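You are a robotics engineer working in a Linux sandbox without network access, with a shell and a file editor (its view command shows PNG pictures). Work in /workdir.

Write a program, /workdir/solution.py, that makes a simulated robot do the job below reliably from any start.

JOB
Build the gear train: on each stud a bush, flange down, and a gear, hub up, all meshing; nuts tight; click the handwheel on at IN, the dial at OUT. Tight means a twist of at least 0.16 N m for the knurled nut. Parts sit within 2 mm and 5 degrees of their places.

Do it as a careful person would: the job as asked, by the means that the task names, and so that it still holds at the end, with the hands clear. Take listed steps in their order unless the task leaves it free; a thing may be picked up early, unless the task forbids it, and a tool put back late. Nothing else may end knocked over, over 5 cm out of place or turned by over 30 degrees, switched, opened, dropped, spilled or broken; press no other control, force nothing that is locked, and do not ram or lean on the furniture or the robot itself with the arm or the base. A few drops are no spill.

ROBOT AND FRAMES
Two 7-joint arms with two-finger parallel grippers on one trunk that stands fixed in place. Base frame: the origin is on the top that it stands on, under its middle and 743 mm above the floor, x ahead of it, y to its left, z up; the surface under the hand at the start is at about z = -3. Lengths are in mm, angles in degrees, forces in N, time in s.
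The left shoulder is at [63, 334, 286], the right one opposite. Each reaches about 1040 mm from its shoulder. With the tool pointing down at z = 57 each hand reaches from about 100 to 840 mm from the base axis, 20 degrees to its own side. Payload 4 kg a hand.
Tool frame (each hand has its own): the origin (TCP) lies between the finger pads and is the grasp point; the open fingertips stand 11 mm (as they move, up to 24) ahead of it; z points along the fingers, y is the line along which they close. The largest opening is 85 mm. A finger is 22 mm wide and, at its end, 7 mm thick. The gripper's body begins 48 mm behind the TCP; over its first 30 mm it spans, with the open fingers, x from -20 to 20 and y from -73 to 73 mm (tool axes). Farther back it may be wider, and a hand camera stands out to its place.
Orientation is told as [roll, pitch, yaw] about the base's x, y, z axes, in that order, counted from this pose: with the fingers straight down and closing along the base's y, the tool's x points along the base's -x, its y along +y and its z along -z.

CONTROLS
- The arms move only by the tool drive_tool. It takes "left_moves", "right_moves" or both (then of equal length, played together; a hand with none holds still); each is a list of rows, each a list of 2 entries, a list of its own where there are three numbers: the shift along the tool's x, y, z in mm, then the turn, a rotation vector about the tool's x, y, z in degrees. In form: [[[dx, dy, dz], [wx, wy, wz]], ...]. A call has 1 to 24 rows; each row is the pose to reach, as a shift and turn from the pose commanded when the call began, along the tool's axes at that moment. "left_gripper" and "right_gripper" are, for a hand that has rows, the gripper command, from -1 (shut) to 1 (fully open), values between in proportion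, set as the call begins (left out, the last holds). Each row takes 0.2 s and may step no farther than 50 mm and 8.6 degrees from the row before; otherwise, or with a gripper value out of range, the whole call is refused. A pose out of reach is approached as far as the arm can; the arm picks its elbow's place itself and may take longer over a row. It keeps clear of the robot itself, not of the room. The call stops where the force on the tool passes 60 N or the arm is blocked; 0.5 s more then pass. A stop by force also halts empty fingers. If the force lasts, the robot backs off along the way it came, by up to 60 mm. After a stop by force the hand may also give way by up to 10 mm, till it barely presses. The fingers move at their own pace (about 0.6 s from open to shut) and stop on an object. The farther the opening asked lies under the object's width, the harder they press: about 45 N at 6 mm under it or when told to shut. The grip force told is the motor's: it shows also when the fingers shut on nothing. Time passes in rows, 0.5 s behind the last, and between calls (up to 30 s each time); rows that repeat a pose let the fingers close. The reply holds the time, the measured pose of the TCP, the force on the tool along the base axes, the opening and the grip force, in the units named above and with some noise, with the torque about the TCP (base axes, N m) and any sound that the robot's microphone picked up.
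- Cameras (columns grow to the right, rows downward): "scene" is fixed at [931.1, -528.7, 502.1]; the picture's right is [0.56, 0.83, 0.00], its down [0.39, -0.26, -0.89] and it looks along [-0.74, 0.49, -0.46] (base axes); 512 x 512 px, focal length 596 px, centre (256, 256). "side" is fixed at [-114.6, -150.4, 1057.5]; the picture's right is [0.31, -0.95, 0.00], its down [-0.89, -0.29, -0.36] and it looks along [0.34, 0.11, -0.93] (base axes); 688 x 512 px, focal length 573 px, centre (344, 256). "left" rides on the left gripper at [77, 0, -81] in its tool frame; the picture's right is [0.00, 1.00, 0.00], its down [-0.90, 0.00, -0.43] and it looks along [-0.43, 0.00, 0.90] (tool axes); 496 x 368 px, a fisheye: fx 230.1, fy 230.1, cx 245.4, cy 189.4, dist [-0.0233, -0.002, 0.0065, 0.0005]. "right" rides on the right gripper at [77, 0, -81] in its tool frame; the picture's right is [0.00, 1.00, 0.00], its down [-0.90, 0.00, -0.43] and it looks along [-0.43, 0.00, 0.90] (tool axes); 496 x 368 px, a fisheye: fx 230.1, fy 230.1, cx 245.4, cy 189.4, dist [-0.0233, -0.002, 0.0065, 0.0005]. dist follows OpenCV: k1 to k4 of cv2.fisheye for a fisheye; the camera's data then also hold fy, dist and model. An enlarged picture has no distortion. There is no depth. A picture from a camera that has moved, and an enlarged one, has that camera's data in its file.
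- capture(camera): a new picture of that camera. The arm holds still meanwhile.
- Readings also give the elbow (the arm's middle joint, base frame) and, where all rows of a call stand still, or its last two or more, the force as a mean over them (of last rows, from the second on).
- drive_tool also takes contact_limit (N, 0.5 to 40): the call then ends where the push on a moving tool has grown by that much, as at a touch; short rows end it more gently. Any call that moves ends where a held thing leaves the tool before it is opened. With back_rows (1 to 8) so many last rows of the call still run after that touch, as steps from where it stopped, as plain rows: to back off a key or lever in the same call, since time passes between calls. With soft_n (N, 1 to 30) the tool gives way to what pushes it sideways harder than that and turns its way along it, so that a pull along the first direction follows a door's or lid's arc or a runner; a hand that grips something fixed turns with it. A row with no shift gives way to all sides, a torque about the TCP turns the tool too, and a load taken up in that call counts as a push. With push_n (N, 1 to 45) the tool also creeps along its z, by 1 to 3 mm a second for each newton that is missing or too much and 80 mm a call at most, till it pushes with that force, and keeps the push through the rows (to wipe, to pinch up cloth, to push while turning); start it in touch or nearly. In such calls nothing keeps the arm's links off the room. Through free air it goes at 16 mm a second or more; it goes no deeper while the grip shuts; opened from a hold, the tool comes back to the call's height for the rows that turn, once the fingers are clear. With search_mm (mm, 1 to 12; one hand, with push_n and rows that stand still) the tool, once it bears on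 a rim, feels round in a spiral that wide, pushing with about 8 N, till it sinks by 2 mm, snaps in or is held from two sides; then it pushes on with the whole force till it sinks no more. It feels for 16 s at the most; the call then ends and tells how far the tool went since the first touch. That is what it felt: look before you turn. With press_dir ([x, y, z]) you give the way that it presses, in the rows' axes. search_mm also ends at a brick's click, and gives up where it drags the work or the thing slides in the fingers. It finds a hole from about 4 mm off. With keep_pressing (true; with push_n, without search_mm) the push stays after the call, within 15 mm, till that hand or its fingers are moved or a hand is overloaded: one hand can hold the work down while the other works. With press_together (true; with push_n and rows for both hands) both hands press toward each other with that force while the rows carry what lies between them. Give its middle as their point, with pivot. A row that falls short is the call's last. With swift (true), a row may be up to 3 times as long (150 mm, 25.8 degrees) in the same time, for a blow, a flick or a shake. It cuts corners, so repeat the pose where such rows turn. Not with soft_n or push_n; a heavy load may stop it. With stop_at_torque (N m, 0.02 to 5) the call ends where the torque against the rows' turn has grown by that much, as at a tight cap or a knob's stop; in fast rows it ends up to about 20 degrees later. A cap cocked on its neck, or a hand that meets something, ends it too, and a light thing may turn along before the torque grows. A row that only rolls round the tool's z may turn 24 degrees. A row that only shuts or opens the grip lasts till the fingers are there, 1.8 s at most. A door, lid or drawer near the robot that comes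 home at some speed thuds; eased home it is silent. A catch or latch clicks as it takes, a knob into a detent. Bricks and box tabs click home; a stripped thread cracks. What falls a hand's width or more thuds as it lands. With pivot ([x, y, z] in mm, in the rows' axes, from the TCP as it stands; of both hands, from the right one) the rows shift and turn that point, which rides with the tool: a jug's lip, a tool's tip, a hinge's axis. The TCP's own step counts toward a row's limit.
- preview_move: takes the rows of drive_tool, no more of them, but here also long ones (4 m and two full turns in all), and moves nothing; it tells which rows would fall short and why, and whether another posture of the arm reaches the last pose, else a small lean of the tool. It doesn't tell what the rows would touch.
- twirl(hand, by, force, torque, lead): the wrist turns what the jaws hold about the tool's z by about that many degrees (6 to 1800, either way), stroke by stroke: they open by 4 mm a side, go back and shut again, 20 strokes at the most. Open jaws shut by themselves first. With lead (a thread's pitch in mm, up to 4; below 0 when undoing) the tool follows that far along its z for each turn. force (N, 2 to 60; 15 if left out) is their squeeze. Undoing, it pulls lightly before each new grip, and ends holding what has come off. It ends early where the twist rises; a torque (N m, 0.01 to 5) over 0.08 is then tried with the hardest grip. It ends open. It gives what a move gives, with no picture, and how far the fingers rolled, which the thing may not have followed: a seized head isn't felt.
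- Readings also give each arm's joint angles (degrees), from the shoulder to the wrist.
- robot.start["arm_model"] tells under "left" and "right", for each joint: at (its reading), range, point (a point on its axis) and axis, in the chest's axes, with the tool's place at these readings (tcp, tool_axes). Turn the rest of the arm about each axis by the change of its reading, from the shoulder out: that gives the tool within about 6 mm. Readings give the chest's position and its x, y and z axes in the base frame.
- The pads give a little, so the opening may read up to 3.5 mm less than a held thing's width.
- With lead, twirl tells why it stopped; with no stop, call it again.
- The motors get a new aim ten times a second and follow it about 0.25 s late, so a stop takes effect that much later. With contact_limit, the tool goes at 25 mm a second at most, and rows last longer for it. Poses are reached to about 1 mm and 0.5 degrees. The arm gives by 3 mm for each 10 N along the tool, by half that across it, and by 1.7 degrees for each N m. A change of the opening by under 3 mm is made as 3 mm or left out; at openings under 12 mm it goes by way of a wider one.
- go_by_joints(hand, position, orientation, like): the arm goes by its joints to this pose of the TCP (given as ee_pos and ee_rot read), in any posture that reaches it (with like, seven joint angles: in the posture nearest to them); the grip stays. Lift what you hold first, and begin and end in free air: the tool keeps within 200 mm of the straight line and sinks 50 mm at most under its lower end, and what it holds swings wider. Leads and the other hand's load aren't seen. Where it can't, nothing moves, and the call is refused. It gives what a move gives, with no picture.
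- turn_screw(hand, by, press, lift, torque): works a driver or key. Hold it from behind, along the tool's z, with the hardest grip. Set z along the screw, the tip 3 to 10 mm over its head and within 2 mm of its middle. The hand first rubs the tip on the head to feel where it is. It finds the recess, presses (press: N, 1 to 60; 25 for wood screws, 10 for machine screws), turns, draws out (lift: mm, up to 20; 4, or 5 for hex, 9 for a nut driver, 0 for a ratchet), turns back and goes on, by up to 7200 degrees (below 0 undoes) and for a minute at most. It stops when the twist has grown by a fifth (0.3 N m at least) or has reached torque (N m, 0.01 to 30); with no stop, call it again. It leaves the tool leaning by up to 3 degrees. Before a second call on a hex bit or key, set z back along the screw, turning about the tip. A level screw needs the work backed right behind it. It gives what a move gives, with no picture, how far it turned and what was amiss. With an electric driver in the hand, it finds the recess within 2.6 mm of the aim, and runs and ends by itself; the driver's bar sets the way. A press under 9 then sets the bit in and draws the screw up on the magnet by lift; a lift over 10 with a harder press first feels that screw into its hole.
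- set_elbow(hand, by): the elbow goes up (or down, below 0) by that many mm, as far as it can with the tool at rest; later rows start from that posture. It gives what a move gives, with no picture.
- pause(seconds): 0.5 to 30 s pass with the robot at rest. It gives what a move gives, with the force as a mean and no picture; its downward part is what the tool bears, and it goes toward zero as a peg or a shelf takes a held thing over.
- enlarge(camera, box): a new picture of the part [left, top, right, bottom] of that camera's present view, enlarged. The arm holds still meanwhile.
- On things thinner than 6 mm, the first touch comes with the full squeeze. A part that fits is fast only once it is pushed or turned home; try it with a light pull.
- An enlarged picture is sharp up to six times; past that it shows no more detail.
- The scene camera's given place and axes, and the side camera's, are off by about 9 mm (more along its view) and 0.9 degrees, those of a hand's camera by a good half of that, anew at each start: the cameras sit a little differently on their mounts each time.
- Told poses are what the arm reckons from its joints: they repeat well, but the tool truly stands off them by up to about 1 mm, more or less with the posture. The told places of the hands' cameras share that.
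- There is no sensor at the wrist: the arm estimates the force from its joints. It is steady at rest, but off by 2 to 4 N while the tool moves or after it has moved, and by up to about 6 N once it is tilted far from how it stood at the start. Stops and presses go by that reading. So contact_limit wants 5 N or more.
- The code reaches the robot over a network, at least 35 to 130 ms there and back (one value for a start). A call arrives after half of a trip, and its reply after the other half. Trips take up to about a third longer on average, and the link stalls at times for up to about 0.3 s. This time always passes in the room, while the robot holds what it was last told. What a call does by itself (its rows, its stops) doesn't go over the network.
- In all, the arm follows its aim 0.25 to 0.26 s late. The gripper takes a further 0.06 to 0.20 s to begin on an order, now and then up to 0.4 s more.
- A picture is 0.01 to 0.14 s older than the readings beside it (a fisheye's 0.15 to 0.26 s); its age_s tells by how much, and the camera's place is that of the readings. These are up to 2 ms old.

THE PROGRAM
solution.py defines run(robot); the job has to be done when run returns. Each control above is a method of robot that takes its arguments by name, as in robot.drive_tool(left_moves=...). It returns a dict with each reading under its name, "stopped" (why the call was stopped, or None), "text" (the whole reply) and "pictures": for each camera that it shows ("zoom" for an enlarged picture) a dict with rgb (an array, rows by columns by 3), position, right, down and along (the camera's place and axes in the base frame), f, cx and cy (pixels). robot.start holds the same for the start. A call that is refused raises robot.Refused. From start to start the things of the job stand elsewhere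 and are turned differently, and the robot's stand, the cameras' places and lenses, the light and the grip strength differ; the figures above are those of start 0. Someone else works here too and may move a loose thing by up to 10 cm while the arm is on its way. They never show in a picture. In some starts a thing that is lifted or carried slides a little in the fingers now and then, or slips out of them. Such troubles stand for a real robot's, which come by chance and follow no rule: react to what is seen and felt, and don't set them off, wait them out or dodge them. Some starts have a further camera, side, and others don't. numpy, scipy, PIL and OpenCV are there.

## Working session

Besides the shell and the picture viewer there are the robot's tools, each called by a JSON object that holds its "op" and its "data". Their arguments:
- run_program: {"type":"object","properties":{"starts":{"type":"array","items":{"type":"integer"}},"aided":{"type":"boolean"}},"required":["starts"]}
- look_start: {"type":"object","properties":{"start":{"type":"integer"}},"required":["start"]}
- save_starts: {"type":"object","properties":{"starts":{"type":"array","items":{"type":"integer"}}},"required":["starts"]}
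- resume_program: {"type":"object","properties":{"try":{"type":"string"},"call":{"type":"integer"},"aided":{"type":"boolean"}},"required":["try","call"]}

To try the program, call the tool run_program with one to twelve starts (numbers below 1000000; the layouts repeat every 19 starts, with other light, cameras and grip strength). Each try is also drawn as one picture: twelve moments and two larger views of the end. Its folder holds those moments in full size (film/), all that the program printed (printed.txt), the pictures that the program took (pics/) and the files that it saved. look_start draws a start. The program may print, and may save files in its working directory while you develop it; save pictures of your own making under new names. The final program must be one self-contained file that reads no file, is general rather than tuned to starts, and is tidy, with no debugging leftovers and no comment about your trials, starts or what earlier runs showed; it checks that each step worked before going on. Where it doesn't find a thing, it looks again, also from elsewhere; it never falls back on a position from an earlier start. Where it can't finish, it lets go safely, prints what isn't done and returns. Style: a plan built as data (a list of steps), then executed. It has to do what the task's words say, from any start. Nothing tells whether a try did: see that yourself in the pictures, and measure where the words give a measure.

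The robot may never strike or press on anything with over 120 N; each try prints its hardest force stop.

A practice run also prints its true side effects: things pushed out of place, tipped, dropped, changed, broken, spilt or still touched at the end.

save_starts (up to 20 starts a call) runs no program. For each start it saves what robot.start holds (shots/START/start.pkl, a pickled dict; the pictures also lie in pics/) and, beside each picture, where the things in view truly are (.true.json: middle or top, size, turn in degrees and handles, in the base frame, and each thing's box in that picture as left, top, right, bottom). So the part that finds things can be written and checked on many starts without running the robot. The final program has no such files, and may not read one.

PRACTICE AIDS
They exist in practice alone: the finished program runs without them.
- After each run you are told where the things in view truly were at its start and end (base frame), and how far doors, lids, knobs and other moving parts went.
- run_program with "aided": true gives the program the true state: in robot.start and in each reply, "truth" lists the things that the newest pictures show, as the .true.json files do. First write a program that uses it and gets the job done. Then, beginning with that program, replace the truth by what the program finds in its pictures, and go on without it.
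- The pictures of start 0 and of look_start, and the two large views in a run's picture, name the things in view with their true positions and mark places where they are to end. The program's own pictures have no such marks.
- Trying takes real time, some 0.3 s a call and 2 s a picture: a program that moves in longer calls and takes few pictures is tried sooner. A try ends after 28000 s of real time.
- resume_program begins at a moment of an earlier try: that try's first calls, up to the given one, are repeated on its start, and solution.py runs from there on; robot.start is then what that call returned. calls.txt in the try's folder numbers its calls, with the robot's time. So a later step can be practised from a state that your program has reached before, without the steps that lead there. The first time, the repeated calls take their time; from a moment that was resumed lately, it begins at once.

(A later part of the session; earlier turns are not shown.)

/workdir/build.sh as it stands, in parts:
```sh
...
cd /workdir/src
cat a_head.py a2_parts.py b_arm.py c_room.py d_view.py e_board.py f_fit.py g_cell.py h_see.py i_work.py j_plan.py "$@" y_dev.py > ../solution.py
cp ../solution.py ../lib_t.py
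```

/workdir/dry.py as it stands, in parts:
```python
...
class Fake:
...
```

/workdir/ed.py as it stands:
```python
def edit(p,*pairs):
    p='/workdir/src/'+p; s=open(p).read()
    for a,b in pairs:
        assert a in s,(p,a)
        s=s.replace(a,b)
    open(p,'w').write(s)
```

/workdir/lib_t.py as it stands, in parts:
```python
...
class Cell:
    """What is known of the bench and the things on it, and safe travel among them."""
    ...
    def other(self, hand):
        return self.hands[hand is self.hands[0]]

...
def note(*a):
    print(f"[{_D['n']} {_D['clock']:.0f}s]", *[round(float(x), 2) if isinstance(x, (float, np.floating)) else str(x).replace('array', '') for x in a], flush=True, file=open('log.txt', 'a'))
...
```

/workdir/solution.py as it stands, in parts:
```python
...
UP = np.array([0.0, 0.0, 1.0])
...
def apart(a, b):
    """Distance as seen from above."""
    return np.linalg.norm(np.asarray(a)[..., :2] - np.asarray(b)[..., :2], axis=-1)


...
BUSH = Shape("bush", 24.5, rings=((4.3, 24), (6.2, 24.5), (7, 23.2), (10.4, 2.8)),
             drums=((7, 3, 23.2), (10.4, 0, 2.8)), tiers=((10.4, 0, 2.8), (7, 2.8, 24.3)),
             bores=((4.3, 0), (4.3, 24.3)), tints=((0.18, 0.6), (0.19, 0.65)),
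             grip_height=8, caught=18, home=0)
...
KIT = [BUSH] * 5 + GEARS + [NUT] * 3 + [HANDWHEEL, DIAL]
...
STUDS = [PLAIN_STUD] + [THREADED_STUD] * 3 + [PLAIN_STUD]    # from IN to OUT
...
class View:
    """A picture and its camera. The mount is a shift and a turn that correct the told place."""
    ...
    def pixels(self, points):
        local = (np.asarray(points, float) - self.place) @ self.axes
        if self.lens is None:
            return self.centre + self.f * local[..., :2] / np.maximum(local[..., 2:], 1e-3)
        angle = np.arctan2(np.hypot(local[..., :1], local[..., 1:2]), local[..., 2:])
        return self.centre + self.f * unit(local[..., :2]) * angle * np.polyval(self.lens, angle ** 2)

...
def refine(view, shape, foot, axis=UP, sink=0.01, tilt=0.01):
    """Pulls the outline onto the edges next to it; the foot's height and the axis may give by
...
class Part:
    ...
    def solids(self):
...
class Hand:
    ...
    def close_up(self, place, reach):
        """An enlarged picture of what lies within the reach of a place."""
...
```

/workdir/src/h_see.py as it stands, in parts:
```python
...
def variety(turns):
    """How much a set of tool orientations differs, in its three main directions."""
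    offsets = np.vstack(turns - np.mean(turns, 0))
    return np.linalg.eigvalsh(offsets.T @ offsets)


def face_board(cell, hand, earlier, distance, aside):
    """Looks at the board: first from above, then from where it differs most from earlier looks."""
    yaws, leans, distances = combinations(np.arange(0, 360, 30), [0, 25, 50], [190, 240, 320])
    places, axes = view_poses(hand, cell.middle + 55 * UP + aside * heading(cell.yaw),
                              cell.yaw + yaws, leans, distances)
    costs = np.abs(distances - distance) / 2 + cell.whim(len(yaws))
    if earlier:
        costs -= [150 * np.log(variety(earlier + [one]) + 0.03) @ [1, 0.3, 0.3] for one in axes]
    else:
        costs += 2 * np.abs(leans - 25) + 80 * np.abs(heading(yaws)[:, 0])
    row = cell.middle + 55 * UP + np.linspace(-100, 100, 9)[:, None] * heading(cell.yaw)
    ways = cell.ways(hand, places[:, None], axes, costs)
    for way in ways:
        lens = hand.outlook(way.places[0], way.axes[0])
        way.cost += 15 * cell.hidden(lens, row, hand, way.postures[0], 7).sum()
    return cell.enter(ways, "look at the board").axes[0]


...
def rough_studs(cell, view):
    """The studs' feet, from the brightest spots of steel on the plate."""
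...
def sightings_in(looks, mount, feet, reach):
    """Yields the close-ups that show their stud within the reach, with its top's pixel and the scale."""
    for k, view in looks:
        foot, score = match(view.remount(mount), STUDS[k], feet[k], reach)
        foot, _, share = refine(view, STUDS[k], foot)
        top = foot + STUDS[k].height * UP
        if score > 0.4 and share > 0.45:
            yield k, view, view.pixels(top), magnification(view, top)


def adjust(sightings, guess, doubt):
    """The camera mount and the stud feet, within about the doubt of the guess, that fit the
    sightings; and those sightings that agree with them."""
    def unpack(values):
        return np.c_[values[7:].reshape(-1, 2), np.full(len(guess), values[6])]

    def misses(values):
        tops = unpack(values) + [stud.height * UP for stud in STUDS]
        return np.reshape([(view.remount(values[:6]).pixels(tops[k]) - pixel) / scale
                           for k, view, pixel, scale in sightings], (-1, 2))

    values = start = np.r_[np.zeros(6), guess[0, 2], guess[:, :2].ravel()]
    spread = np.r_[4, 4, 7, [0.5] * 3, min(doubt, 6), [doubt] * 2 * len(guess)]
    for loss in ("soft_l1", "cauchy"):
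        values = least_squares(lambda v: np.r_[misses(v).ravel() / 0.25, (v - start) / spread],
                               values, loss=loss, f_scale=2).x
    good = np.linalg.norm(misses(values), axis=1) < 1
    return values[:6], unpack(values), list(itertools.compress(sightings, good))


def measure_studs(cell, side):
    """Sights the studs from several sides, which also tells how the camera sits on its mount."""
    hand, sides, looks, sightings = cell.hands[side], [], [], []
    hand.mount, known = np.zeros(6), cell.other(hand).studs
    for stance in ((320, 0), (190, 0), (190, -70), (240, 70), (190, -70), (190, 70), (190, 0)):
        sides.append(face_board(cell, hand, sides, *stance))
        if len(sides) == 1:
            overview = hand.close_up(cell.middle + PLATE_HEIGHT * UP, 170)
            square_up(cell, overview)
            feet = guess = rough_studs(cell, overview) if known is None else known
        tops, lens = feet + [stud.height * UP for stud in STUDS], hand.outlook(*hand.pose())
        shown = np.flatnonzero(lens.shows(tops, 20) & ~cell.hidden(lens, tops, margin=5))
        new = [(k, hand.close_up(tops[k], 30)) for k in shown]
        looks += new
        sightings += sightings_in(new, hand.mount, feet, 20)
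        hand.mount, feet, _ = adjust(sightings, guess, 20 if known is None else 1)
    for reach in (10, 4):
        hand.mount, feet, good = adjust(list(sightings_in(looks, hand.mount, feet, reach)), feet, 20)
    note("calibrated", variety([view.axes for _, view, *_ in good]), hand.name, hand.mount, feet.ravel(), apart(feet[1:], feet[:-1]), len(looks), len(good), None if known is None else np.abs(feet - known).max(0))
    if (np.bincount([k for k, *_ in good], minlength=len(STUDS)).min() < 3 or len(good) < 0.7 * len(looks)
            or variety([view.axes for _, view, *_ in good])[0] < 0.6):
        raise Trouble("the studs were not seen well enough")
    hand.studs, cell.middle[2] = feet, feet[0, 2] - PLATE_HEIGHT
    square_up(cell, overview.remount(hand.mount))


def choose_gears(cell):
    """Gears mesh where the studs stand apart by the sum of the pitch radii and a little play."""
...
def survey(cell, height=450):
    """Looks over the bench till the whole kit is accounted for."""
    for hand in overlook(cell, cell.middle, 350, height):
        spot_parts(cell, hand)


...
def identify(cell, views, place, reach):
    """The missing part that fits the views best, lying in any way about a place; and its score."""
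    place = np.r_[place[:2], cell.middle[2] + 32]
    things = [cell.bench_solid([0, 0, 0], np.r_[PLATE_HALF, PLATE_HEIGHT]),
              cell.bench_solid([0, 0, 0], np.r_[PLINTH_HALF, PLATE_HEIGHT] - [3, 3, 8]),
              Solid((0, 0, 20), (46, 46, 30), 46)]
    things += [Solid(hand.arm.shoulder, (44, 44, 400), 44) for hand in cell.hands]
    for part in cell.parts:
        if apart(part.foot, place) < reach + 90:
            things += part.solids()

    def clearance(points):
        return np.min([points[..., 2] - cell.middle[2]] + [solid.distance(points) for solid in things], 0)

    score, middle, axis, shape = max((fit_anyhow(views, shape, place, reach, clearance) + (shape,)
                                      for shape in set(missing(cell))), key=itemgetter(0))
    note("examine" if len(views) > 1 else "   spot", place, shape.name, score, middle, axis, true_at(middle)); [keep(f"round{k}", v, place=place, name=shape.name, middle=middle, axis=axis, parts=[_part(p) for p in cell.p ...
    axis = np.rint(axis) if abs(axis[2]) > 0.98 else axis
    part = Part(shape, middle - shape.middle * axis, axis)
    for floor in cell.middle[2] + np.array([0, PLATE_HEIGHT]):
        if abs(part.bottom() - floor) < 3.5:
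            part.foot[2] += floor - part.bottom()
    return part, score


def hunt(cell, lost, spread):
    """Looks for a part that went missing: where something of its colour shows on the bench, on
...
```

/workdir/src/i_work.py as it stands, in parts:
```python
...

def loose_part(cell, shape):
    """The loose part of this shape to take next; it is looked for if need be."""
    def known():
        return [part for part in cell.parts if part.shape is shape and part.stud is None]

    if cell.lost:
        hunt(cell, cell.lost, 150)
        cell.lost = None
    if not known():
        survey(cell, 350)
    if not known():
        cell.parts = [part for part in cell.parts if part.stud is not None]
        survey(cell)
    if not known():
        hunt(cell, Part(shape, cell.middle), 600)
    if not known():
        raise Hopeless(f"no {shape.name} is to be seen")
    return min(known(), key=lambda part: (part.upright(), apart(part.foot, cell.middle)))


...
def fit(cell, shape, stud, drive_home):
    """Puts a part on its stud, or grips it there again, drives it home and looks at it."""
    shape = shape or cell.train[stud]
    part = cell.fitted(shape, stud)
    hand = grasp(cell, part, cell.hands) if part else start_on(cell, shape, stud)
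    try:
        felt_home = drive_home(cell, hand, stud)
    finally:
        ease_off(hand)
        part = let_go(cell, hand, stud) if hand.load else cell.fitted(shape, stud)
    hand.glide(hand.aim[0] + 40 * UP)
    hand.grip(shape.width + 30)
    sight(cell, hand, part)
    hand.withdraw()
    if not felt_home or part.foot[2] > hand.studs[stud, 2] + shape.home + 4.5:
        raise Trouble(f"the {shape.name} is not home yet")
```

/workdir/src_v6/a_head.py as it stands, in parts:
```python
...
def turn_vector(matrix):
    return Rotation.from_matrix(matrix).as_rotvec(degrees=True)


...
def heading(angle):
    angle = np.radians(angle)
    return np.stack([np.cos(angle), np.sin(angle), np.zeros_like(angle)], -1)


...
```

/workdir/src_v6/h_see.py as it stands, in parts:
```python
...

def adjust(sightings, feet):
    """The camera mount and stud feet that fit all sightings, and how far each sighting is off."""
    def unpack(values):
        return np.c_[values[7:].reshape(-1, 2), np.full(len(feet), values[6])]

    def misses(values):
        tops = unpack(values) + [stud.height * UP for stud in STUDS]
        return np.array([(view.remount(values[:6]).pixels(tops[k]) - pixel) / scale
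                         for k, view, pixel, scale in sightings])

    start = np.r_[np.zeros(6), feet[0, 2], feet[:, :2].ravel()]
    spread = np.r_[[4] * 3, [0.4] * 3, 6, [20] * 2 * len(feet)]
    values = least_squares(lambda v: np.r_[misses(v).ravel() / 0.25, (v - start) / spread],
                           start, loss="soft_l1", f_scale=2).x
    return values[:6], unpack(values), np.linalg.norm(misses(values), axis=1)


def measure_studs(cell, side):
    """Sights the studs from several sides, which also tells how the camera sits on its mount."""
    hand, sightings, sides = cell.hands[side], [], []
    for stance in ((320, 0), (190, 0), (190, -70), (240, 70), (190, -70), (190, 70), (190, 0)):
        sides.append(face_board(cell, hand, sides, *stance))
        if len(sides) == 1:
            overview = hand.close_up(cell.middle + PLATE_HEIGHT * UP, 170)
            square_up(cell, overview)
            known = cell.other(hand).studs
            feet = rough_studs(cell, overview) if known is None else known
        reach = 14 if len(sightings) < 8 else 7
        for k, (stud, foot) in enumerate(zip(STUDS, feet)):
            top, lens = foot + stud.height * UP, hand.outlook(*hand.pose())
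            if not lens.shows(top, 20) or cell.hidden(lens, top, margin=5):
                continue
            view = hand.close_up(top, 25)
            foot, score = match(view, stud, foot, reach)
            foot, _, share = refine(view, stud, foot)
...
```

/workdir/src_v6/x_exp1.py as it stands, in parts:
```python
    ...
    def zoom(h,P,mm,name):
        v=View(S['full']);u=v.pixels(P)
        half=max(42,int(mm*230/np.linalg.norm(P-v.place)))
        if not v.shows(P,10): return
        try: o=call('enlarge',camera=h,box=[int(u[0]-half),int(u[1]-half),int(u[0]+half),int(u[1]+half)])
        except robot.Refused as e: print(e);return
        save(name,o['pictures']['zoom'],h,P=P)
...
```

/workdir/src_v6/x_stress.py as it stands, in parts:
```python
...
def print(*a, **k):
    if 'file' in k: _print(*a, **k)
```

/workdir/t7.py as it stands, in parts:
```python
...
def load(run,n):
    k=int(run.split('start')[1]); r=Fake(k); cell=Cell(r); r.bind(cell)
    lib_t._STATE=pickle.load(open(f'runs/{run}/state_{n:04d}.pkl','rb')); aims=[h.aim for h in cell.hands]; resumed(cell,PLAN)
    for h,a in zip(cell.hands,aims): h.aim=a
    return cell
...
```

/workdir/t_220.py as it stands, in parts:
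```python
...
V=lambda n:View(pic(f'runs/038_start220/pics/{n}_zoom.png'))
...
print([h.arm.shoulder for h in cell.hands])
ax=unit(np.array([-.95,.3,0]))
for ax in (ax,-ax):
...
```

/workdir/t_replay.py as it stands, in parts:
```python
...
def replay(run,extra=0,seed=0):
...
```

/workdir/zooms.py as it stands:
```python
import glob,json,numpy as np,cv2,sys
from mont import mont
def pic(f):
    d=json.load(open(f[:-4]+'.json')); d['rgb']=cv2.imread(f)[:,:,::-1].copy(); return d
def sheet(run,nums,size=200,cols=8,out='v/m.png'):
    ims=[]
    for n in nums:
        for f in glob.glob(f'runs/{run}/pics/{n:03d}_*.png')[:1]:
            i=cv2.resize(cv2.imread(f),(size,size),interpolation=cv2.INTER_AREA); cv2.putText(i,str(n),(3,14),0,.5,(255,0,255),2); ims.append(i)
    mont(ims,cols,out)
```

```bash
cat /tmp/bash_jobs.1000/a12d13583e02/stdout
```

```text
038_start212 1 [ 4.7 33.5] [ 0.8 2.4 -4.1 0.1 -0. 0.4] 35 35 | 1 [ 3.9 32.3] [-1.3 6.8 9. -0.2 -0. 0. ] 35 35 [0.5 0.2 0.19] stress [(1, 35), (1, 35)] [(0.01), (0.0)]
038_start213 1 [ 4.8 33.9] [ 4.2 2. 2.1 0.2 0. -0.6] 35 35 | 1 [ 4.4 30. ] [ 1.6 1.5 10. 0.1 -0.5 0.3] 33 33 [0.66 0.49 0.19] stress [(1, 35), (1, 33)] [(0.02), (0.01)]
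038_start214 1 [ 4.8 29.6] [ 2.2 2.4 1.7 -0.4 -0.4 -0.2] 34 34 | 1 [ 4.6 30.2] [ 0.5 6.5 -1.1 -0.2 0. -0.4] 34 34 [0.27 0.19 0.72] stress [(1, 34), (1, 34)] [(0.03), (0.01)]
038_start215 1 [ 4.3 30.2] [ 1. 2.6 -4.9 0.5 0.2 0.5] 33 33 | 1 [ 4.9 28.9] [-2.9 -1.3 2.8 -0.2 0.3 0.5] 34 34 [1.29 0.18 0.62] stress [(1, 33), (1, 34)] [(0.0), (0.01)]
038_start216 1 [ 4.4 31.3] [-0.8 -4.2 4.8 -0.1 -0.2 -0. ] 34 34 | 1 [ 6.1 33.4] [-3.2 2.4 -1.3 0.3 -0.3 0.4] 35 35 [0.12 0.89 0.44] stress [(1, 34), (1, 35)] [(0.0), (0.0)]
038_start217 1 [ 4.1 25.7] [ 2.6 1. -3.8 -0.2 -0. 0.1] 35 30 | 1 [ 5. 32.9] [ 2.1 -0.8 -2.9 0.1 0.2 -0.7] 35 35 [0.95 0.86 0.63] stress [(1, 30), (1, 35)] [(0.07), (0.01)]
038_start218 1 [ 4.9 32.8] [ 4.9 -0.4 -1.9 0.1 0.6 0.7] 35 35 | 1 [ 6.1 33.3] [ 3. -3.7 3.1 -0.2 -0.2 -0.3] 35 35 [0.61 0.24 0.18] stress [(1, 35), (1, 35)] [(0.01), (0.0)]
038_start219 1 [ 4.7 33.8] [-1.7 -0.5 -8.7 -0.6 -0.1 0.5] 34 34 | 1 [ 5. 33.9] [ 4.9 2.4 14.9 -0.5 0.9 -0.2] 35 35 [0.22 0.16 0.11] stress [('the studs were not seen well enough', 13), (1, 35)] [None, (0.0)]
038_start220 1 [ 4.8 33.6] [-3.5 3.3 -3.7 0.6 0.2 -0.3] 35 35 | 1 [ 4.7 22.8] [-1.1 -4.5 -3.2 -0.1 0.4 0.2] 35 27 [1.38 0.72 0.5 ] stress [(1, 35), (1, 27)] [(0.0), (0.03)]
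038_start221 1 [ 4.8 32.8] [ 0.9 -0.2 -2.6 -0.5 0.2 -0.4] 35 35 | 1 [ 6.1 33.4] [-3.9 -2.6 3.2 -0.2 0.3 -0.2] 35 35 [0.46 0.34 0.3 ] stress [(1, 35), (1, 35)] [(0.0), (0.02)]
038_start222 1 [ 4.8 33.8] [-7.4 0.4 -5.1 0.1 -0.1 -0.3] 35 35 | 1 [ 4.9 33.7] [-0. 6.2 4.8 -0.3 0. -0.1] 34 34 [0.89 0.9 0.15] stress [(1, 35), (1, 34)] [(0.01), (0.02)]
038_start223 1 [ 4.1 30.9] [ 4.1 -4.1 -9.7 -0.2 0.3 -0.1] 33 33 | 1 [ 5. 33.9] [ 1.4 4.6 -4.4 -0. 0.5 0.3] 35 35 [0.8 0.12 0.04] stress [(1, 33), (1, 35)] [(0.01), (0.0)]
023_start100 1 [ 3.2 21.8] [ 1.6 -2.7 -14.8 -0.6 -1.5 -0.2] 34 25 | 1 [ 4.1 25. ] [-4.8 -4.4 6.8 0. -0.1 -0.3] 33 33 [1.1 0.34 1.34] stress [('the studs were not seen well enough', 19), (1, 33)] [None, (0.01)]
023_start101 1 [ 4.3 30.2] [ 0.1 1.4 1.9 -0.1 0.1 0.3] 33 33 | 1 [ 4.9 31.4] [-0.6 -0.9 -5.9 0.3 -0.4 -0. ] 35 35 [0.44 0.23 0.14] stress [(1, 33), (1, 35)] [(0.01), (0.0)]
023_start102 1 [ 4.5 32.1] [-3. 1.4 -6.7 0.4 0.1 -0.1] 34 34 | 1 [ 6.1 33.4] [ 0.7 3.5 -1.8 -0.2 0.1 -0.2] 35 35 [0.26 0.42 0.03] stress [(1, 34), (1, 35)] [(0.01), (0.01)]
023_start103 1 [ 3. 29.5] [-2.9 2.9 0.2 0.3 0.4 -0.2] 31 31 | the board does not show from above [ 3. 29.5] [-2.9 2.9 0.2 0.3 0.4 -0.2] 31 31 None stress [(1, 31), ('the board does not show from above', 31)] [(0.02), Non
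023_start104 1 [ 4.2 29.6] [ 0.7 3.9 12.3 -0.3 -0. 0.1] 33 33 | 1 [ 5.1 33.4] [-1.4 4.3 8.8 0.3 0.4 0.2] 35 35 [0.36 0.06 0.26] stress [(1, 33), (1, 35)] [(0.0), (0.02)]
023_start105 1 [ 4.7 33.8] [ 0. -3.8 7.5 -0.2 0.2 0.1] 34 34 | 1 [ 4.9 29.5] [ -0.5 3.8 -10.6 0.2 0.4 0. ] 34 34 [0.64 0.32 0.39] stress [(1, 34), (1, 34)] [(0.05), (0.0)]
033_start200 1 [ 4.8 33.7] [ 0.7 -0.5 -2.9 -0.2 -0.2 0.3] 34 34 | 1 [ 5. 33.9] [-3. 2.7 1.8 -0.7 0.4 0.1] 35 35 [0.38 0.21 0.11] stress [(1, 34), (1, 35)] [(0.01), (0.0)]
033_start201 1 [ 4.5 33. ] [ 0.1 -3.5 3.5 -0. -0.3 0.1] 35 34 | 1 [ 5.6 31. ] [-1.4 6.2 6.4 0. 0.1 0.3] 33 33 [1.44 1.87 0.37] stress [(1, 34), (1, 33)] [(0.02), (0.03)]
033_start202 1 [ 4.8 31.8] [ 2.7 -2. -0.5 0.1 0.2 0.2] 34 34 | 1 [ 3.8 23.6] [-0.6 -4.6 7.2 -0.3 0.4 -0.3] 32 27 [0.31 0.92 1.38] stress [('the studs were not seen well enough', 2), (1, 27)] [None, (0.01)]
033_start203 1 [ 4.8 33.9] [-0.1 -2.9 8.1 0.4 -0.2 -0.8] 35 35 | 1 [ 5. 33.9] [-4.2 1.2 0.6 -0.3 0. 0. ] 35 35 [0.38 0.72 0.78] stress [(1, 35), (1, 35)] [(0.04), (0.03)]
033_start204 1 [ 4.1 30.9] [ 0.4 -2.4 5.5 -0.3 0.3 0.1] 33 33 | 1 [ 4.9 33.7] [ 2.8 4.6 -2. 0.2 -0.3 -0.1] 34 34 [0.64 1.25 0.39] stress [(1, 33), (1, 34)] [(0.02), (0.01)]
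 return _methods._mean(a, axis=axis, dtype=dtype, 
numpy/_core/_methods.py:144: RuntimeWarning: invalid value encountered in s
 ret = ret.dtype.type(ret / rcount) exc ValueError('need at least one array to concatenate')
033_start206 1 [ 4.8 32.7] [-3. 0.8 1. 0.2 -0.2 0.1] 35 35 | 1 [ 4.4 32.9] [ 1.2 4.3 9.9 0.5 -0.1 -0.3] 34 34 [0.22 0.42 0.26] stress [(1, 35), (1, 34)] [(0.02), (0.01)]
033_start207 1 [ 4.9 29.5] [-1.8 0.7 -1.2 0.4 -0.6 0.8] 35 35 | 1 [ 5. 33.9] [ 3.8 -1. -3.8 0.3 0.4 -0.1] 35 35 [1.43 0.99 0.38] stress [('the studs were not seen well enough', 28), (1, 35)] [None, (0.01)]
033_start208 1 [ 4.8 33.9] [ 2.1 -0.2 -0.4 -0.6 -0.5 -0.2] 35 35 | 1 [ 5. 33.2] [ 0.9 1.2 3.3 -0.1 0.7 -0.3] 34 34 [0.28 0.61 0.17] stress [(1, 35), (1, 34)] [(0.01), (0.01)]
033_start209 1 [ 4.9 33.9] [ 4.1 2.3 6.9 -0.3 0.4 0.2] 35 35 | 1 [ 4.5 31.2] [ 3.8 2.6 13.4 -0.6 0.2 0.3] 32 32 [0.59 0.08 0.07] stress [(1, 35), (1, 32)] [(0.01), (0.01)]
033_start210 1 [ 4.1 31.5] [ 0.1 -0.2 4.3 0.2 0.1 0.2] 33 33 | 1 [ 4.4 32.2] [-0.6 3.3 -0.9 0.6 0.4 0.5] 35 34 [0.47 0.84 0.36] stress [(1, 32), (1, 34)] [(0.01), (0.0)]
033_start211 1 [ 4.9 33. ] [-1.5 0.9 -7.2 0.1 -0.3 -0.4] 35 35 | 1 [ 4.8 33. ] [ 1.9 1.7 3.5 0.5 -0.3 0.3] 35 35 [0.56 0.18 0.72] stress [(1, 35), (1, 35)] [(0.01), (0.0)]
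023_start106 1 [ 4.6 33. ] [ 0.5 2.9 4.1 -0.2 -0.3 0.5] 35 35 | 1 [ 4.2 29.2] [-6.7 -4.3 14.6 0.1 -0. 0.3] 34 33 [1.7 0.12 1.07] stress [(1, 35), (1, 33)] [(0.01), (0.01)]
023_start107 1 [ 4.8 33. ] [-1.4 0.7 13.2 0. 0.3 0.6] 35 35 | 1 [ 5.1 34.3] [ 2. -5.6 -6.1 -0.1 0.3 -0.5] 35 35 [0.33 0.5 0.53] stress [(1, 35), (1, 35)] [(0.0), (0.01)]
023_start108 1 [ 4.7 32.9] [-0.2 0.9 -2.8 0.1 -0. -0.2] 34 34 | 1 [ 5. 31.4] [ 0.1 0.8 -3.6 -0.1 -0.3 -0.4] 35 35 [0.45 0.45 0.39] stress [(1, 34), (1, 35)] [(0.01), (0.02)]
023_start109 1 [ 4.4 32.1] [ 0.9 -1.9 -3.9 -0.5 -0.1 -0.4] 34 33 | 1 [ 5. 32.5] [ 3.5 -3.6 -0.1 0. 0.4 0.1] 34 34 [0.43 0.69 0.22] stress [(1, 33), (1, 34)] [(0.01), (0.0)]
023_start110 1 [ 4.1 31. ] [ 1.6 1.5 -8.6 -0.5 0.3 0.5] 33 33 | 1 [ 5. 32.6] [ -1.2 1.6 -17.3 0.2 0.1 0.1] 34 34 [0.45 0.66 0.53] stress [(1, 33), (1, 34)] [(0.0), (0.01)]
023_start111 1 [ 4.7 29.8] [-1.1 0.9 -0.3 0.3 0.3 0.4] 35 30 | 1 [ 5.1 33.4] [ 3.2 -2.1 -2. 0.2 0.2 0.3] 35 35 [0.43 1.59 0.42] stress [(1, 30), (1, 35)] [(0.0), (0.01)]
```

```bash
cd /workdir && cat > t_rep2.py <<'EOF'
from t_replay import *
import t_replay
adj=lib_t.adjust; T=[]
def spy(s,g,d):
    o=adj(s,g,d); T.append(f"{len(o[2])}/{len(s)}"); return o
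lib_t.adjust=spy
for run in sys.argv[1:]:
    replay(run)
    for seed in range(5):
        T.clear()
        try: c,o=replay(run,1.6,seed+10*int(run[-3:])); print(run[5:],seed,[a[0]==1 for a in o],(1.6*np.random.default_rng(seed+10*int(run[-3:])).normal(0,[3,3,6,.4,.4,.4])).round(1),*T[:9],'|',*T[9:12],flush=True)
        except Exception as e: print(run,seed,repr(e),*T)
EOF
export OMP_NUM_THREADS=1 OPENBLAS_NUM_THREADS=1; (python t_rep2.py runs/038_start219 runs/033_start202 runs/033_start209 > o1.txt 2>&1 &  python t_rep2.py runs/033_start207 runs/038_start222 runs/038_start218 > o2.txt 2>&1; wait); cat o1.txt o2.txt | cut -c1-200
```

```text
038_start219 0 [True, True] [-6.  -0.1  8.  -0.4  0.2 -0.1] 3/3 4/4 7/7 8/8 12/12 17/17 22/22 34/34 34/34 | 5/5 10/10 15/15
038_start219 1 [True, True] [ 0.5 -2.2  2.3  0.4  0.4  0.7] 3/3 3/3 8/8 13/13 17/17 22/22 27/27 34/34 34/34 | 5/5 10/10 15/15
038_start219 2 [True, True] [-4.4 -4.5  0.2 -0.   0.2  0.7] 4/4 5/5 10/10 15/15 19/19 24/24 29/29 34/34 34/34 | 4/4 9/9 14/14
038_start219 3 [True, True] [ -0.9 -11.2  -6.5  -0.5   0.4   0.7] 5/5 5/5 8/8 13/13 17/17 22/22 27/27 34/34 34/34 | 5/5 10/10 15/15
038_start219 4 [True, True] [ 2.2  7.7 -3.1 -0.4  0.  -0.1] 5/5 10/10 15/15 20/20 24/24 29/29 34/34 34/34 34/34 | 5/5 10/10 15/15
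033_start202 0 [True, True] [ 6.   1.1 12.8 -0.9 -0.2  0. ] 5/5 8/8 13/13 18/18 22/22 27/27 32/32 34/34 34/34 | 4/4 9/9 13/13
033_start202 1 [True, True] [-0.3 -3.3 -7.6  0.7 -0.  -0.3] 5/5 10/10 15/15 20/20 24/24 29/29 34/34 34/34 34/34 | 5/5 10/10 14/14
033_start202 2 [True, True] [12.8 -4.  20.  -1.   0.3 -0.1] 2/2 2/2 4/4 6/6 10/10 15/15 20/20 34/34 34/34 | 0/0 5/5 9/9
033_start202 3 [True, True] [  2.9   5.5 -13.1   0.1  -0.5   0.5] 5/5 10/10 15/15 20/20 24/24 29/29 34/34 34/34 34/34 | 5/5 10/10 14/14
numpy/_core/fromnumeric.py:3860: RuntimeWarning: Mean of empty slice.
  return _methods._mean(a, axis=axis, dtype=dtype,
numpy/_core/_methods.py:144: RuntimeWarning: invalid value encountered in scalar divide
  ret = ret.dtype.type(ret / rcount)
runs/033_start202 4 ValueError('need at least one array to concatenate') 5/5 5/5 6/6 7/10 7/10 7/10 7/10 3/3 0/0
033_start209 0 [True, True] [ -5.4   3.6 -10.8  -0.6  -0.1   0.3] 5/5 7/7 12/12 17/17 22/22 27/27 32/32 35/35 35/35 | 4/4 9/9 13/13
033_start209 1 [True, True] [ 4.5  3.  14.2 -0.3  0.8  1. ] 5/5 7/7 12/12 17/17 22/22 27/27 32/32 35/35 35/35 | 5/5 10/10 14/14
033_start209 2 [False, True] [-14.2   5.1  -5.3  -0.2   0.3  -0.8] 5/5 5/5 6/8 6/8 6/8 10/12 10/12 11/11 11/11 | 5/5 10/10 14/14
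033_start209 3 [True, True] [ 4.8  4.3  5.5 -0.7  0.2  0.2] 5/5 10/10 15/15 20/20 25/25 30/30 35/35 35/35 35/35 | 5/5 10/10 14/14
033_start209 4 [True, True] [-3.4 -9.3 -1.9  0.1 -0.7 -1. ] 5/5 5/5 5/5 9/9 14/14 19/19 24/24 35/35 35/35 | 4/4 9/9 13/13
033_start207 0 [True, True] [ 0.1  1.2 -1.6  0.5 -0.4 -0.8] 5/5 10/10 15/15 20/20 25/25 30/30 35/35 35/35 35/35 | 4/4 9/9 14/14
033_start207 1 [True, True] [-1.9  2.   0.5 -0.2  0.3 -0.1] 5/5 10/10 15/15 20/20 25/25 30/30 35/35 35/35 35/35 | 5/5 10/10 15/15
033_start207 2 [True, True] [ -4.   -2.4 -11.3  -0.7   0.   -0.7] 5/5 8/8 13/13 18/18 21/23 28/28 31/33 35/35 35/35 | 5/5 10/10 15/15
033_start207 3 [False, False] [ 4.3  5.4  2.6 -0.  -0.1 -1.5] 5/5 6/6 6/6 11/11 11/11 10/12 7/16 8/12 11/11 | 1/1 3/3 3/3
033_start207 4 [False, True] [  2.9   4.6 -17.3  -0.6   0.7  -0.7] 4/4 4/4 5/5 10/10 10/10 9/12 9/12 8/8 14/14 | 5/5 10/10 15/15
038_start222 0 [True, True] [ 1.7  1.9 -9.1 -0.1 -0.6 -0.7] 5/5 10/10 15/15 20/20 25/25 30/30 35/35 35/35 35/35 | 5/5 10/10 15/15
038_start222 1 [False, True] [ 5.7  0.  22.9 -0.2  0.2 -0.4] 2/2 4/4 4/4 4/4 7/7 7/7 8/9 4/4 2/2 | 5/5 5/5 5/5
038_start222 2 [False, True] [ 6.  -2.2  4.1  0.5  1.3  1. ] 5/5 7/7 8/8 8/8 8/8 8/8 8/8 1/1 1/1 | 5/5 9/9 14/14
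038_start222 3 [True, True] [-8.   0.6 -0.6 -0.3 -0.3 -0.3] 5/5 10/10 15/15 20/20 25/25 30/30 35/35 35/35 35/35 | 5/5 10/10 15/15
038_start222 4 [True, True] [-4.8  1.5 -0.   0.  -1.3 -0.2] 4/4 9/9 14/14 19/19 24/24 29/29 34/34 35/35 35/35 | 5/5 10/10 15/15
038_start218 0 [False, True] [ 2.1 -1.9 26.1 -0.6  1.   0.7] 0/0 0/0 0/0 0/0 0/0 0/0 1/1 3/3 26/26 | 5/5 10/10 15/15
038_start218 1 [True, True] [ 0.5 -4.4 -9.5 -0.5  0.4  0.9] 5/5 10/10 15/15 20/20 25/25 30/30 35/35 35/35 35/35 | 5/5 10/10 15/15
038_start218 2 [True, True] [-0.   0.1  8.4  0.6 -0.7 -0.6] 5/5 9/9 14/14 19/19 24/24 29/29 34/34 35/35 35/35 | 5/5 10/10 15/15
038_start218 3 [True, True] [-1.   3.5 15.3 -0.7 -0.6  0.4] 3/3 4/4 4/4 6/6 8/8 8/10 14/15 35/35 35/35 | 5/5 10/10 15/15
038_start218 4 [True, True] [ 3.5 -2.2 -5.  -0.3 -0.4 -0. ] 5/5 10/10 15/15 20/20 25/25 30/30 35/35 35/35 35/35 | 3/3 8/8 13/13
```

```bash
cd /workdir && python - <<'EOF'
from ed import edit
edit('h_see.py',("""        foot, _, share = refine(view, STUDS[k], foot)
        top = foot + STUDS[k].height * UP
        if score > 0.4 and share > 0.45:
""","""        if score > 0.42:
            top = refine(view, STUDS[k], foot)[0] + STUDS[k].height * UP
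"""),
("""        new = [(k, hand.close_up(tops[k], 30)) for k in shown]
        looks += new
        sightings += sightings_in(new, hand.mount, feet, 20)
        hand.mount, feet, _ = adjust(sightings, guess, 20 if known is None else 1)
""","""        reach = 32 if known is None and sightings and len(good) < 12 else 18
        new = [(k, hand.close_up(tops[k], reach + 10)) for k in shown]
        looks += new
        sightings += sightings_in(new, hand.mount, feet, reach)
        hand.mount, feet, good = adjust(sightings, guess, 20 if known is None else 1)
"""),
("hand, sides, looks, sightings = cell.hands[side], [], [], []","hand, sides, looks, sightings, good = cell.hands[side], [], [], [], []"))
EOF
./build.sh; cp final_v2.py solution.py
export OMP_NUM_THREADS=1 OPENBLAS_NUM_THREADS=1; (python t_rep2.py runs/038_start219 runs/033_start202 runs/033_start209 > o1.txt 2>&1 &  python t_rep2.py runs/033_start207 runs/038_start222 runs/038_start218 > o2.txt 2>&1; wait); cat o1.txt o2.txt | cut -c1-200
```

```text
038_start219 0 [True, True] [-6.  -0.1  8.  -0.4  0.2 -0.1] 5/5 10/10 15/15 20/20 24/24 29/29 34/34 34/34 34/34 | 5/5 10/10 15/15
038_start219 1 [True, True] [ 0.5 -2.2  2.3  0.4  0.4  0.7] 5/5 10/10 15/15 20/20 24/24 29/29 34/34 34/34 34/34 | 5/5 10/10 15/15
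038_start219 2 [True, True] [-4.4 -4.5  0.2 -0.   0.2  0.7] 5/5 10/10 15/15 20/20 24/24 29/29 34/34 34/34 34/34 | 4/4 9/9 14/14
038_start219 3 [True, True] [ -0.9 -11.2  -6.5  -0.5   0.4   0.7] 5/5 9/10 14/15 19/20 23/24 28/29 33/34 34/34 34/34 | 5/5 10/10 15/15
038_start219 4 [True, True] [ 2.2  7.7 -3.1 -0.4  0.  -0.1] 5/5 10/10 15/15 20/20 24/24 29/29 34/34 34/34 34/34 | 5/5 10/10 15/15
033_start202 0 [True, True] [ 6.   1.1 12.8 -0.9 -0.2  0. ] 5/5 9/10 14/15 19/20 23/24 28/29 33/34 34/34 34/34 | 5/5 10/10 14/14
033_start202 1 [True, True] [-0.3 -3.3 -7.6  0.7 -0.  -0.3] 5/5 10/10 14/15 19/20 23/24 28/29 33/34 34/34 34/34 | 5/5 10/10 14/14
033_start202 2 [True, False] [12.8 -4.  20.  -1.   0.3 -0.1] 5/5 10/10 15/15 20/20 24/24 29/29 34/34 34/34 34/34 | 5/5 6/6 6/9
033_start202 3 [True, True] [  2.9   5.5 -13.1   0.1  -0.5   0.5] 5/5 9/10 13/15 18/20 22/24 27/29 32/34 34/34 34/34 | 5/5 10/10 14/14
033_start202 4 [True, True] [ 4.9  7.9 11.  -0.6 -0.9  0. ] 5/5 7/10 9/13 9/15 7/18 7/19 17/24 34/34 34/34 | 5/5 10/10 14/14
033_start209 0 [True, True] [ -5.4   3.6 -10.8  -0.6  -0.1   0.3] 5/5 10/10 15/15 20/20 25/25 30/30 35/35 35/35 35/35 | 5/5 10/10 14/14
033_start209 1 [True, True] [ 4.5  3.  14.2 -0.3  0.8  1. ] 5/5 10/10 15/15 20/20 25/25 30/30 35/35 35/35 35/35 | 5/5 10/10 14/14
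033_start209 2 [False, True] [-14.2   5.1  -5.3  -0.2   0.3  -0.8] 5/5 7/10 7/14 7/15 9/18 6/21 7/25 8/13 7/9 | 5/5 10/10 14/14
033_start209 3 [True, True] [ 4.8  4.3  5.5 -0.7  0.2  0.2] 5/5 10/10 15/15 20/20 25/25 30/30 35/35 35/35 35/35 | 5/5 10/10 14/14
033_start209 4 [False, True] [-3.4 -9.3 -1.9  0.1 -0.7 -1. ] 5/5 6/9 6/9 7/11 7/11 7/11 7/11 7/8 7/7 | 5/5 10/10 14/14
033_start207 0 [True, True] [ 0.1  1.2 -1.6  0.5 -0.4 -0.8] 5/5 10/10 15/15 20/20 25/25 30/30 35/35 35/35 35/35 | 5/5 10/10 15/15
033_start207 1 [True, True] [-1.9  2.   0.5 -0.2  0.3 -0.1] 5/5 10/10 15/15 20/20 25/25 30/30 35/35 35/35 35/35 | 5/5 10/10 15/15
033_start207 2 [True, True] [ -4.   -2.4 -11.3  -0.7   0.   -0.7] 5/5 10/10 15/15 20/20 25/25 30/30 35/35 35/35 35/35 | 5/5 10/10 15/15
033_start207 3 [True, True] [ 4.3  5.4  2.6 -0.  -0.1 -1.5] 5/5 10/10 15/15 20/20 25/25 30/30 35/35 35/35 35/35 | 5/5 10/10 15/15
033_start207 4 [True, True] [  2.9   4.6 -17.3  -0.6   0.7  -0.7] 5/5 8/9 13/14 18/19 22/24 28/29 32/34 35/35 35/35 | 5/5 10/10 15/15
038_start222 0 [True, True] [ 1.7  1.9 -9.1 -0.1 -0.6 -0.7] 5/5 7/10 11/15 15/20 22/25 27/30 32/35 35/35 35/35 | 5/5 10/10 15/15
038_start222 1 [False, True] [ 5.7  0.  22.9 -0.2  0.2 -0.4] 5/5 7/10 7/15 8/19 12/24 17/28 18/32 23/27 23/24 | 5/5 10/10 15/15
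038_start222 2 [False, True] [ 6.  -2.2  4.1  0.5  1.3  1. ] 5/5 4/10 4/15 6/20 8/25 8/26 9/28 10/18 11/16 | 5/5 10/10 15/15
038_start222 3 [True, True] [-8.   0.6 -0.6 -0.3 -0.3 -0.3] 5/5 10/10 15/15 20/20 25/25 30/30 35/35 35/35 35/35 | 5/5 10/10 15/15
038_start222 4 [True, True] [-4.8  1.5 -0.   0.  -1.3 -0.2] 5/5 10/10 15/15 20/20 25/25 30/30 35/35 35/35 35/35 | 5/5 10/10 15/15
038_start218 0 [True, True] [ 2.1 -1.9 26.1 -0.6  1.   0.7] 5/5 7/10 7/14 7/15 8/17 7/19 8/23 23/23 35/35 | 5/5 10/10 15/15
038_start218 1 [True, True] [ 0.5 -4.4 -9.5 -0.5  0.4  0.9] 5/5 9/10 14/15 18/20 23/25 28/30 33/35 35/35 35/35 | 5/5 10/10 15/15
038_start218 2 [True, True] [-0.   0.1  8.4  0.6 -0.7 -0.6] 5/5 6/10 9/12 14/17 18/22 24/27 29/32 35/35 35/35 | 5/5 10/10 15/15
038_start218 3 [True, True] [-1.   3.5 15.3 -0.7 -0.6  0.4] 5/5 6/10 10/11 11/15 16/20 21/25 26/30 35/35 35/35 | 5/5 10/10 15/15
038_start218 4 [True, False] [ 3.5 -2.2 -5.  -0.3 -0.4 -0. ] 5/5 9/10 14/15 19/20 24/25 29/30 34/35 35/35 35/35 | 5/5 5/7 9/11
```

```bash
cd /workdir && grep -n "def turn_vector" -A3 src/a_head.py; python - <<'EOF'
from ed import edit
edit('h_see.py',
("""        reach = 32 if known is None and sightings and len(good) < 12 else 18
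        new = [(k, hand.close_up(tops[k], reach + 10)) for k in shown]
        looks += new
        sightings += sightings_in(new, hand.mount, feet, reach)
        hand.mount, feet, good = adjust(sightings, guess, 20 if known is None else 1)
""","""        new = [(k, hand.close_up(tops[k], 30)) for k in shown]
        looks += new
        sightings += sightings_in(new, hand.mount, feet, 20)
        hand.mount, feet, _ = adjust(sightings, feet)
        note("stance", len(looks), len(sightings), len(_), hand.mount)
"""),
("""    hand, sides, looks, sightings, good = cell.hands[side], [], [], [], []
    hand.mount, known = np.zeros(6), cell.other(hand).studs
    for stance in ((320, 0), (190, 0), (190, -70), (240, 70), (190, -70), (190, 70), (190, 0)):
""","""    hand, sides, looks, sightings = cell.hands[side], [], [], []
    hand.mount = np.zeros(6)
    for stance in ((320, 0), (240, 0), (190, 0), (190, -70), (240, 70), (190, -70), (190, 70), (190, 0)):
"""),
("feet = guess = rough_studs(cell, overview) if known is None else known","feet = rough_studs(cell, overview)"),
("reach)), feet, 20)","reach)), feet)"),
("None if known is None else np.abs(feet - known).max(0))","None if cell.other(hand).studs is None else np.abs(feet - cell.other(hand).studs).max(0))"),
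('''def adjust(sightings, guess, doubt):
    """The camera mount and the stud feet, within about the doubt of the guess, that fit the
    sightings; and those sightings that agree with them."""''','''def adjust(sightings, feet):
    """The camera mount and the stud feet that fit the sightings, and the sightings that agree."""'''),
("np.full(len(guess), values[6])","np.full(len(feet), values[6])"),
("guess[0, 2], guess[:, :2].ravel()]","feet[0, 2], feet[:, :2].ravel()]"),
("min(doubt, 6), [doubt] * 2 * len(guess)]","6, [20] * 2 * len(feet)]"),
('''    """Looks at the board: first from above, then from where it differs most from earlier looks."""''',
 '''    """Looks at the board: from above, then a little differently, so that the studs are not mixed up
    while the camera's mount is unknown, then from where it differs most from the earlier looks."""'''),
("""    if earlier:
        costs -= [150 * np.log(variety(earlier + [one]) + 0.03) @ [1, 0.3, 0.3] for one in axes]
    else:
        costs += 2 * np.abs(leans - 25) + 80 * np.abs(heading(yaws)[:, 0])
""","""    if not earlier:
        costs += 2 * np.abs(leans - 25) + 80 * np.abs(heading(yaws)[:, 0])
    elif len(earlier) == 1:
        costs += 6 * np.abs(np.linalg.norm(turn_vector(earlier[0].T @ axes), axis=1) - 45)
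    else:
        costs -= [150 * np.log(variety(earlier + [one]) + 0.03) @ [1, 0.3, 0.3] for one in axes]
"""))
EOF
grep -n "rough_studs" src_v*/h_see.py | cut -c1-160; grep -h -B1 -A3 "TROUBLE measure" runs/0*/log.txt | cut -c1-200 | head -30
```

```text
51:def turn_vector(matrix):
52-    return Rotation.from_matrix(matrix).as_rotvec(degrees=True)
53-
54-
src_v1/h_see.py:59:def rough_studs(cell, view):
src_v1/h_see.py:99:            feet = rough_studs(cell, overview) if known is None else known
src_v2/h_see.py:59:def rough_studs(cell, view):
src_v2/h_see.py:99:            feet = rough_studs(cell, overview) if known is None else known
src_v3/h_see.py:60:def rough_studs(cell, view):
src_v3/h_see.py:100:            feet = rough_studs(cell, overview) if known is None else known
src_v4/h_see.py:60:def rough_studs(cell, view):
src_v4/h_see.py:100:            feet = rough_studs(cell, overview) if known is None else known
src_v5/h_see.py:60:def rough_studs(cell, view):
src_v5/h_see.py:100:            feet = rough_studs(cell, overview) if known is None else known
src_v6/h_see.py:60:def rough_studs(cell, view):
src_v6/h_see.py:100:            feet = rough_studs(cell, overview) if known is None else known
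[52 59s] ===== measure the studs with the right hand
[111 138s] TROUBLE measure the studs with the right hand the studs were not seen well enough
[111 138s] ===== measure the studs with the right hand
[157 193s] calibrated [0.86 5.74 5.77] right [-2.24  5.29 17.79 -0.19  0.41 -0.34] [346.61 277.98  16.93 364.16 237.56  16.93 338.75 196.54  16.93 363.5  150.56  16.93 340.85  99.27  16.93] [44.06 48.
[157 193s] ===== choose a gear for each stud
--
[25 59s]    go_by_joints {'stopped': 'stopped (left hand): the arm was blocked (upper arm on something outside) (M)', 'the left upper arm leant on something, up to 36 N': '', 'stops so far': 1, 'stopp
[25 59s] TROUBLE measure the studs with the left hand stopped (left hand): the arm was blocked (upper arm on something outside); the commanded pose is now the measured one
[25 59s] ===== measure the studs with the left hand
[26 63s]    go_by_joints {'the left upper arm leant on something, up to 20 N': '', 'stops so far': 1}
[27 67s]    go_by_joints {'stops so far': 1}
--
[25 54s]    go_by_joints {'stopped': 'stopped (left hand): the arm was blocked (forearm on something outside) (M)', 'the left forearm leant on something, up to 31 N': '', 'stopped (left hand)': 'the a
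[25 54s] TROUBLE measure the studs with the left hand stopped (left hand): the arm was blocked (forearm on something outside); the commanded pose is now the measured one
[25 54s] ===== measure the studs with the left hand
[26 59s] LEANT [  71.7   10.3  -10.1   97.    69.4   98.1 -116.2] [-46.   25.1  -1.4  89.9   0.7  65.1 141.6]
[26 59s]    go_by_joints {'the left forearm leant on something, up to 15 N': ''}
```

```bash
cd /workdir && python - <<'EOF'
from ed import edit
edit('h_see.py',("feet = rough_studs(cell, overview)","feet = rough_studs(cell, overview) if known is None else known"),
("    hand.mount = np.zeros(6)\n","    hand.mount, known = np.zeros(6), cell.other(hand).studs\n"))
import glob,re,numpy as np,collections
S=collections.defaultdict(list)
for f in glob.glob('runs/02[0-3]_*/log.txt'):
    for l in open(f):
        m=re.search(r'on stud (.*?) \[(.*?)\] ([\d.]+)',l)
        if m: S[m[1].split()[-1]].append((float(m[3]),float(m[2].split()[2])))
for k,v in S.items():
    v=np.array(v); print(k,len(v),np.sort(v[:,0])[:6],np.median(v[:,0]),np.percentile(v[:,1],[0,5,50,95,100]))
EOF
```

```text
bush 161 [0.56 0.56 0.57 0.57 0.59 0.59] 0.69 [-2.   -0.75  0.25  1.    1.75]
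gear 135 [0.47 0.49 0.49 0.5  0.51 0.52] 0.73 [0.8   2.225 3.05  4.125 6.8  ]
nut 69 [0.16 0.44 0.64 0.66 0.66 0.66] 0.76 [21.5  23.45 24.5  25.65 26.5 ]
handwheel 19 [0.51 0.56 0.57 0.58 0.58 0.6 ] 0.62 [16.95  16.95  17.45  18.725 18.95 ]
dial 19 [0.63 0.74 0.74 0.77 0.79 0.79] 0.82 [16.7   17.15  18.2   19.225 19.45 ]
```

```bash
cd /workdir && python - <<'EOF'
from ed import edit
edit('h_see.py',("""        if apart(part.foot, place) < reach + 90:
            things += part.solids()
""","""        shares_stud = part.stud is not None and cell.lost and cell.lost.stud == part.stud
        if apart(part.foot, place) < reach + 90 and not shares_stud:
            things += part.solids()
"""))
edit('i_work.py',("""    if cell.lost:
        hunt(cell, cell.lost, 150)
        cell.lost = None
    if not known():
        survey(cell, 350)
""","""    find_lost(cell)
    if not known():
        survey(cell, 350)
"""),
("def loose_part(cell, shape):","""def find_lost(cell):
    if cell.lost:
        hunt(cell, cell.lost, 150)
        cell.lost = None


def loose_part(cell, shape):"""),
("""    shape = shape or cell.train[stud]
    part = cell.fitted""","""    find_lost(cell)
    shape = shape or cell.train[stud]
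    part = cell.fitted"""))
EOF
./build.sh; cp final_v2.py solution.py; cat > t_219.py <<'EOF'
from t_replay import *
cell,_=replay('runs/038_start219'); S=cell.hands[0].studs; choose_gears(cell)
cell.parts=[Part(BUSH,S[k],stud=k) for k in range(5)]+[Part(cell.train[k],S[k]+2.8*UP,stud=k) for k in range(4)]+[Part(s,np.array([900,900,0.])) for s in KIT[10:]]
cell.lost=Part(cell.train[4],S[4]+2.8*UP,stud=4)
F=sorted(glob.glob('runs/038_start219/pics/*zoom.png'),key=lambda f:int(f.split('/')[-1].split('_')[0]))
P=cell.middle+105*heading(cell.yaw)+35*UP; V=[]
for f in F:
    n=int(f.split('/')[-1].split('_')[0])
    if n<995: continue
    d=pic(f); e=[np.linalg.norm(View(d,h.mount).pixels(P)-View(d).size/2) for h in cell.hands]
    if min(e)<15: V.append(View(d,cell.hands[np.argmin(e)].mount)); print(n,np.round(e))
    if len(V)==8: break
for i in (0,4):
    p,s=identify(cell,V[i:i+4],P,48); print(p.shape.name,p.foot-S[4],p.axis,s)
EOF
python t_219.py; sed -i 's/ax=unit(np.array(\[-.95,.3,0\]))/ax=unit(np.array([-.18,.98,0]))/' t_220.py; python t_220.py | tail -4
```

```text
tumbled_grips 0 []
rough_grips 120 [('left', 1217, array([-0.14, -0.4 , -0.91]), array([ 0.94, -0.34,  0.  ])), ('left', 1218, array([-0.14, -0.4 , -0.91]), array([ 0.94, -0.34,  0.  ]))]
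tumbled_grips 0 []
rough_grips 120 [('left', 1217, array([-0.14, -0.4 , -0.91]), array([ 0.94, -0.34,  0.  ])), ('left', 1218, array([-0.14, -0.4 , -0.91]), array([ 0.94, -0.34,  0.  ]))]Traceback (most recent call last):
  File "/workdir/t_219.py", line 2, in <module>
    cell,_=replay('runs/038_start219'); S=cell.hands[0].studs; choose_gears(cell)
                                                               ~~~~~~~~~~~~^^^^^^
  File "/workdir/lib_t.py", line 1170, in choose_gears
    studs = np.mean([hand.studs for hand in cell.hands], 0)
    return _methods._mean(a, axis=axis, dtype=dtype,
           ~~~~~~~~~~~~~~^^^^^^^^^^^^^^^^^^^^^^^^^^^
                          out=out, **kwargs)
                          ^^^^^^^^^^^^^^^^^^
    arr = asanyarray(a)
ValueError: setting an array element with a sequence. The requested array has an inhomogeneous shape after 1 dimensions. The detected shape was (2,) + inhomogeneous part.
```

```bash
cd /workdir && python - <<'EOF'
s=open('t_219.py').read()
s=s.replace("cell,_=replay('runs/038_start219'); S=cell.hands[0].studs; choose_gears(cell)","""r=Fake(0); r.start=dict(r.start,pictures={f.split('_')[-1][:-4]:pic(f) for f in glob.glob('runs/038_start219/pics/000_*.png')}); cell=Cell(r)
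cell.__dict__.update(pickle.load(open('runs/039_start219/state_0069.pkl','rb'))['cell'])
S=np.reshape([411.03,229.36,15.68,400.97,186.11,15.68,355.97,167.99,15.68,348.61,116.07,15.68,299.53,87.97,15.68],(5,3))
for h,m in zip(cell.hands,([-1.86,-.43,-9,-.64,-.1,.5],[4.9,2.4,14.9,-.5,.9,-.2])): h.studs=S; h.mount=np.array(m)
choose_gears(cell)""")
open('t_219.py','w').write(s)
EOF
python t_219.py
```

```text
1007 [16. 14.]
1011 [40. 11.]
1019 [10. 43.]
1431 [13. 25.]
1434 [11. 44.]
1441 [14. 41.]
1452 [35.  7.]
1496 [31.  7.]
medium gear [ 0.33  0.26 -0.  ] [0. 0. 1.] 0.37592069274360507
medium gear [ 0.33  0.49 -0.  ] [-0.  0.  1.] 0.3584791859154332
```

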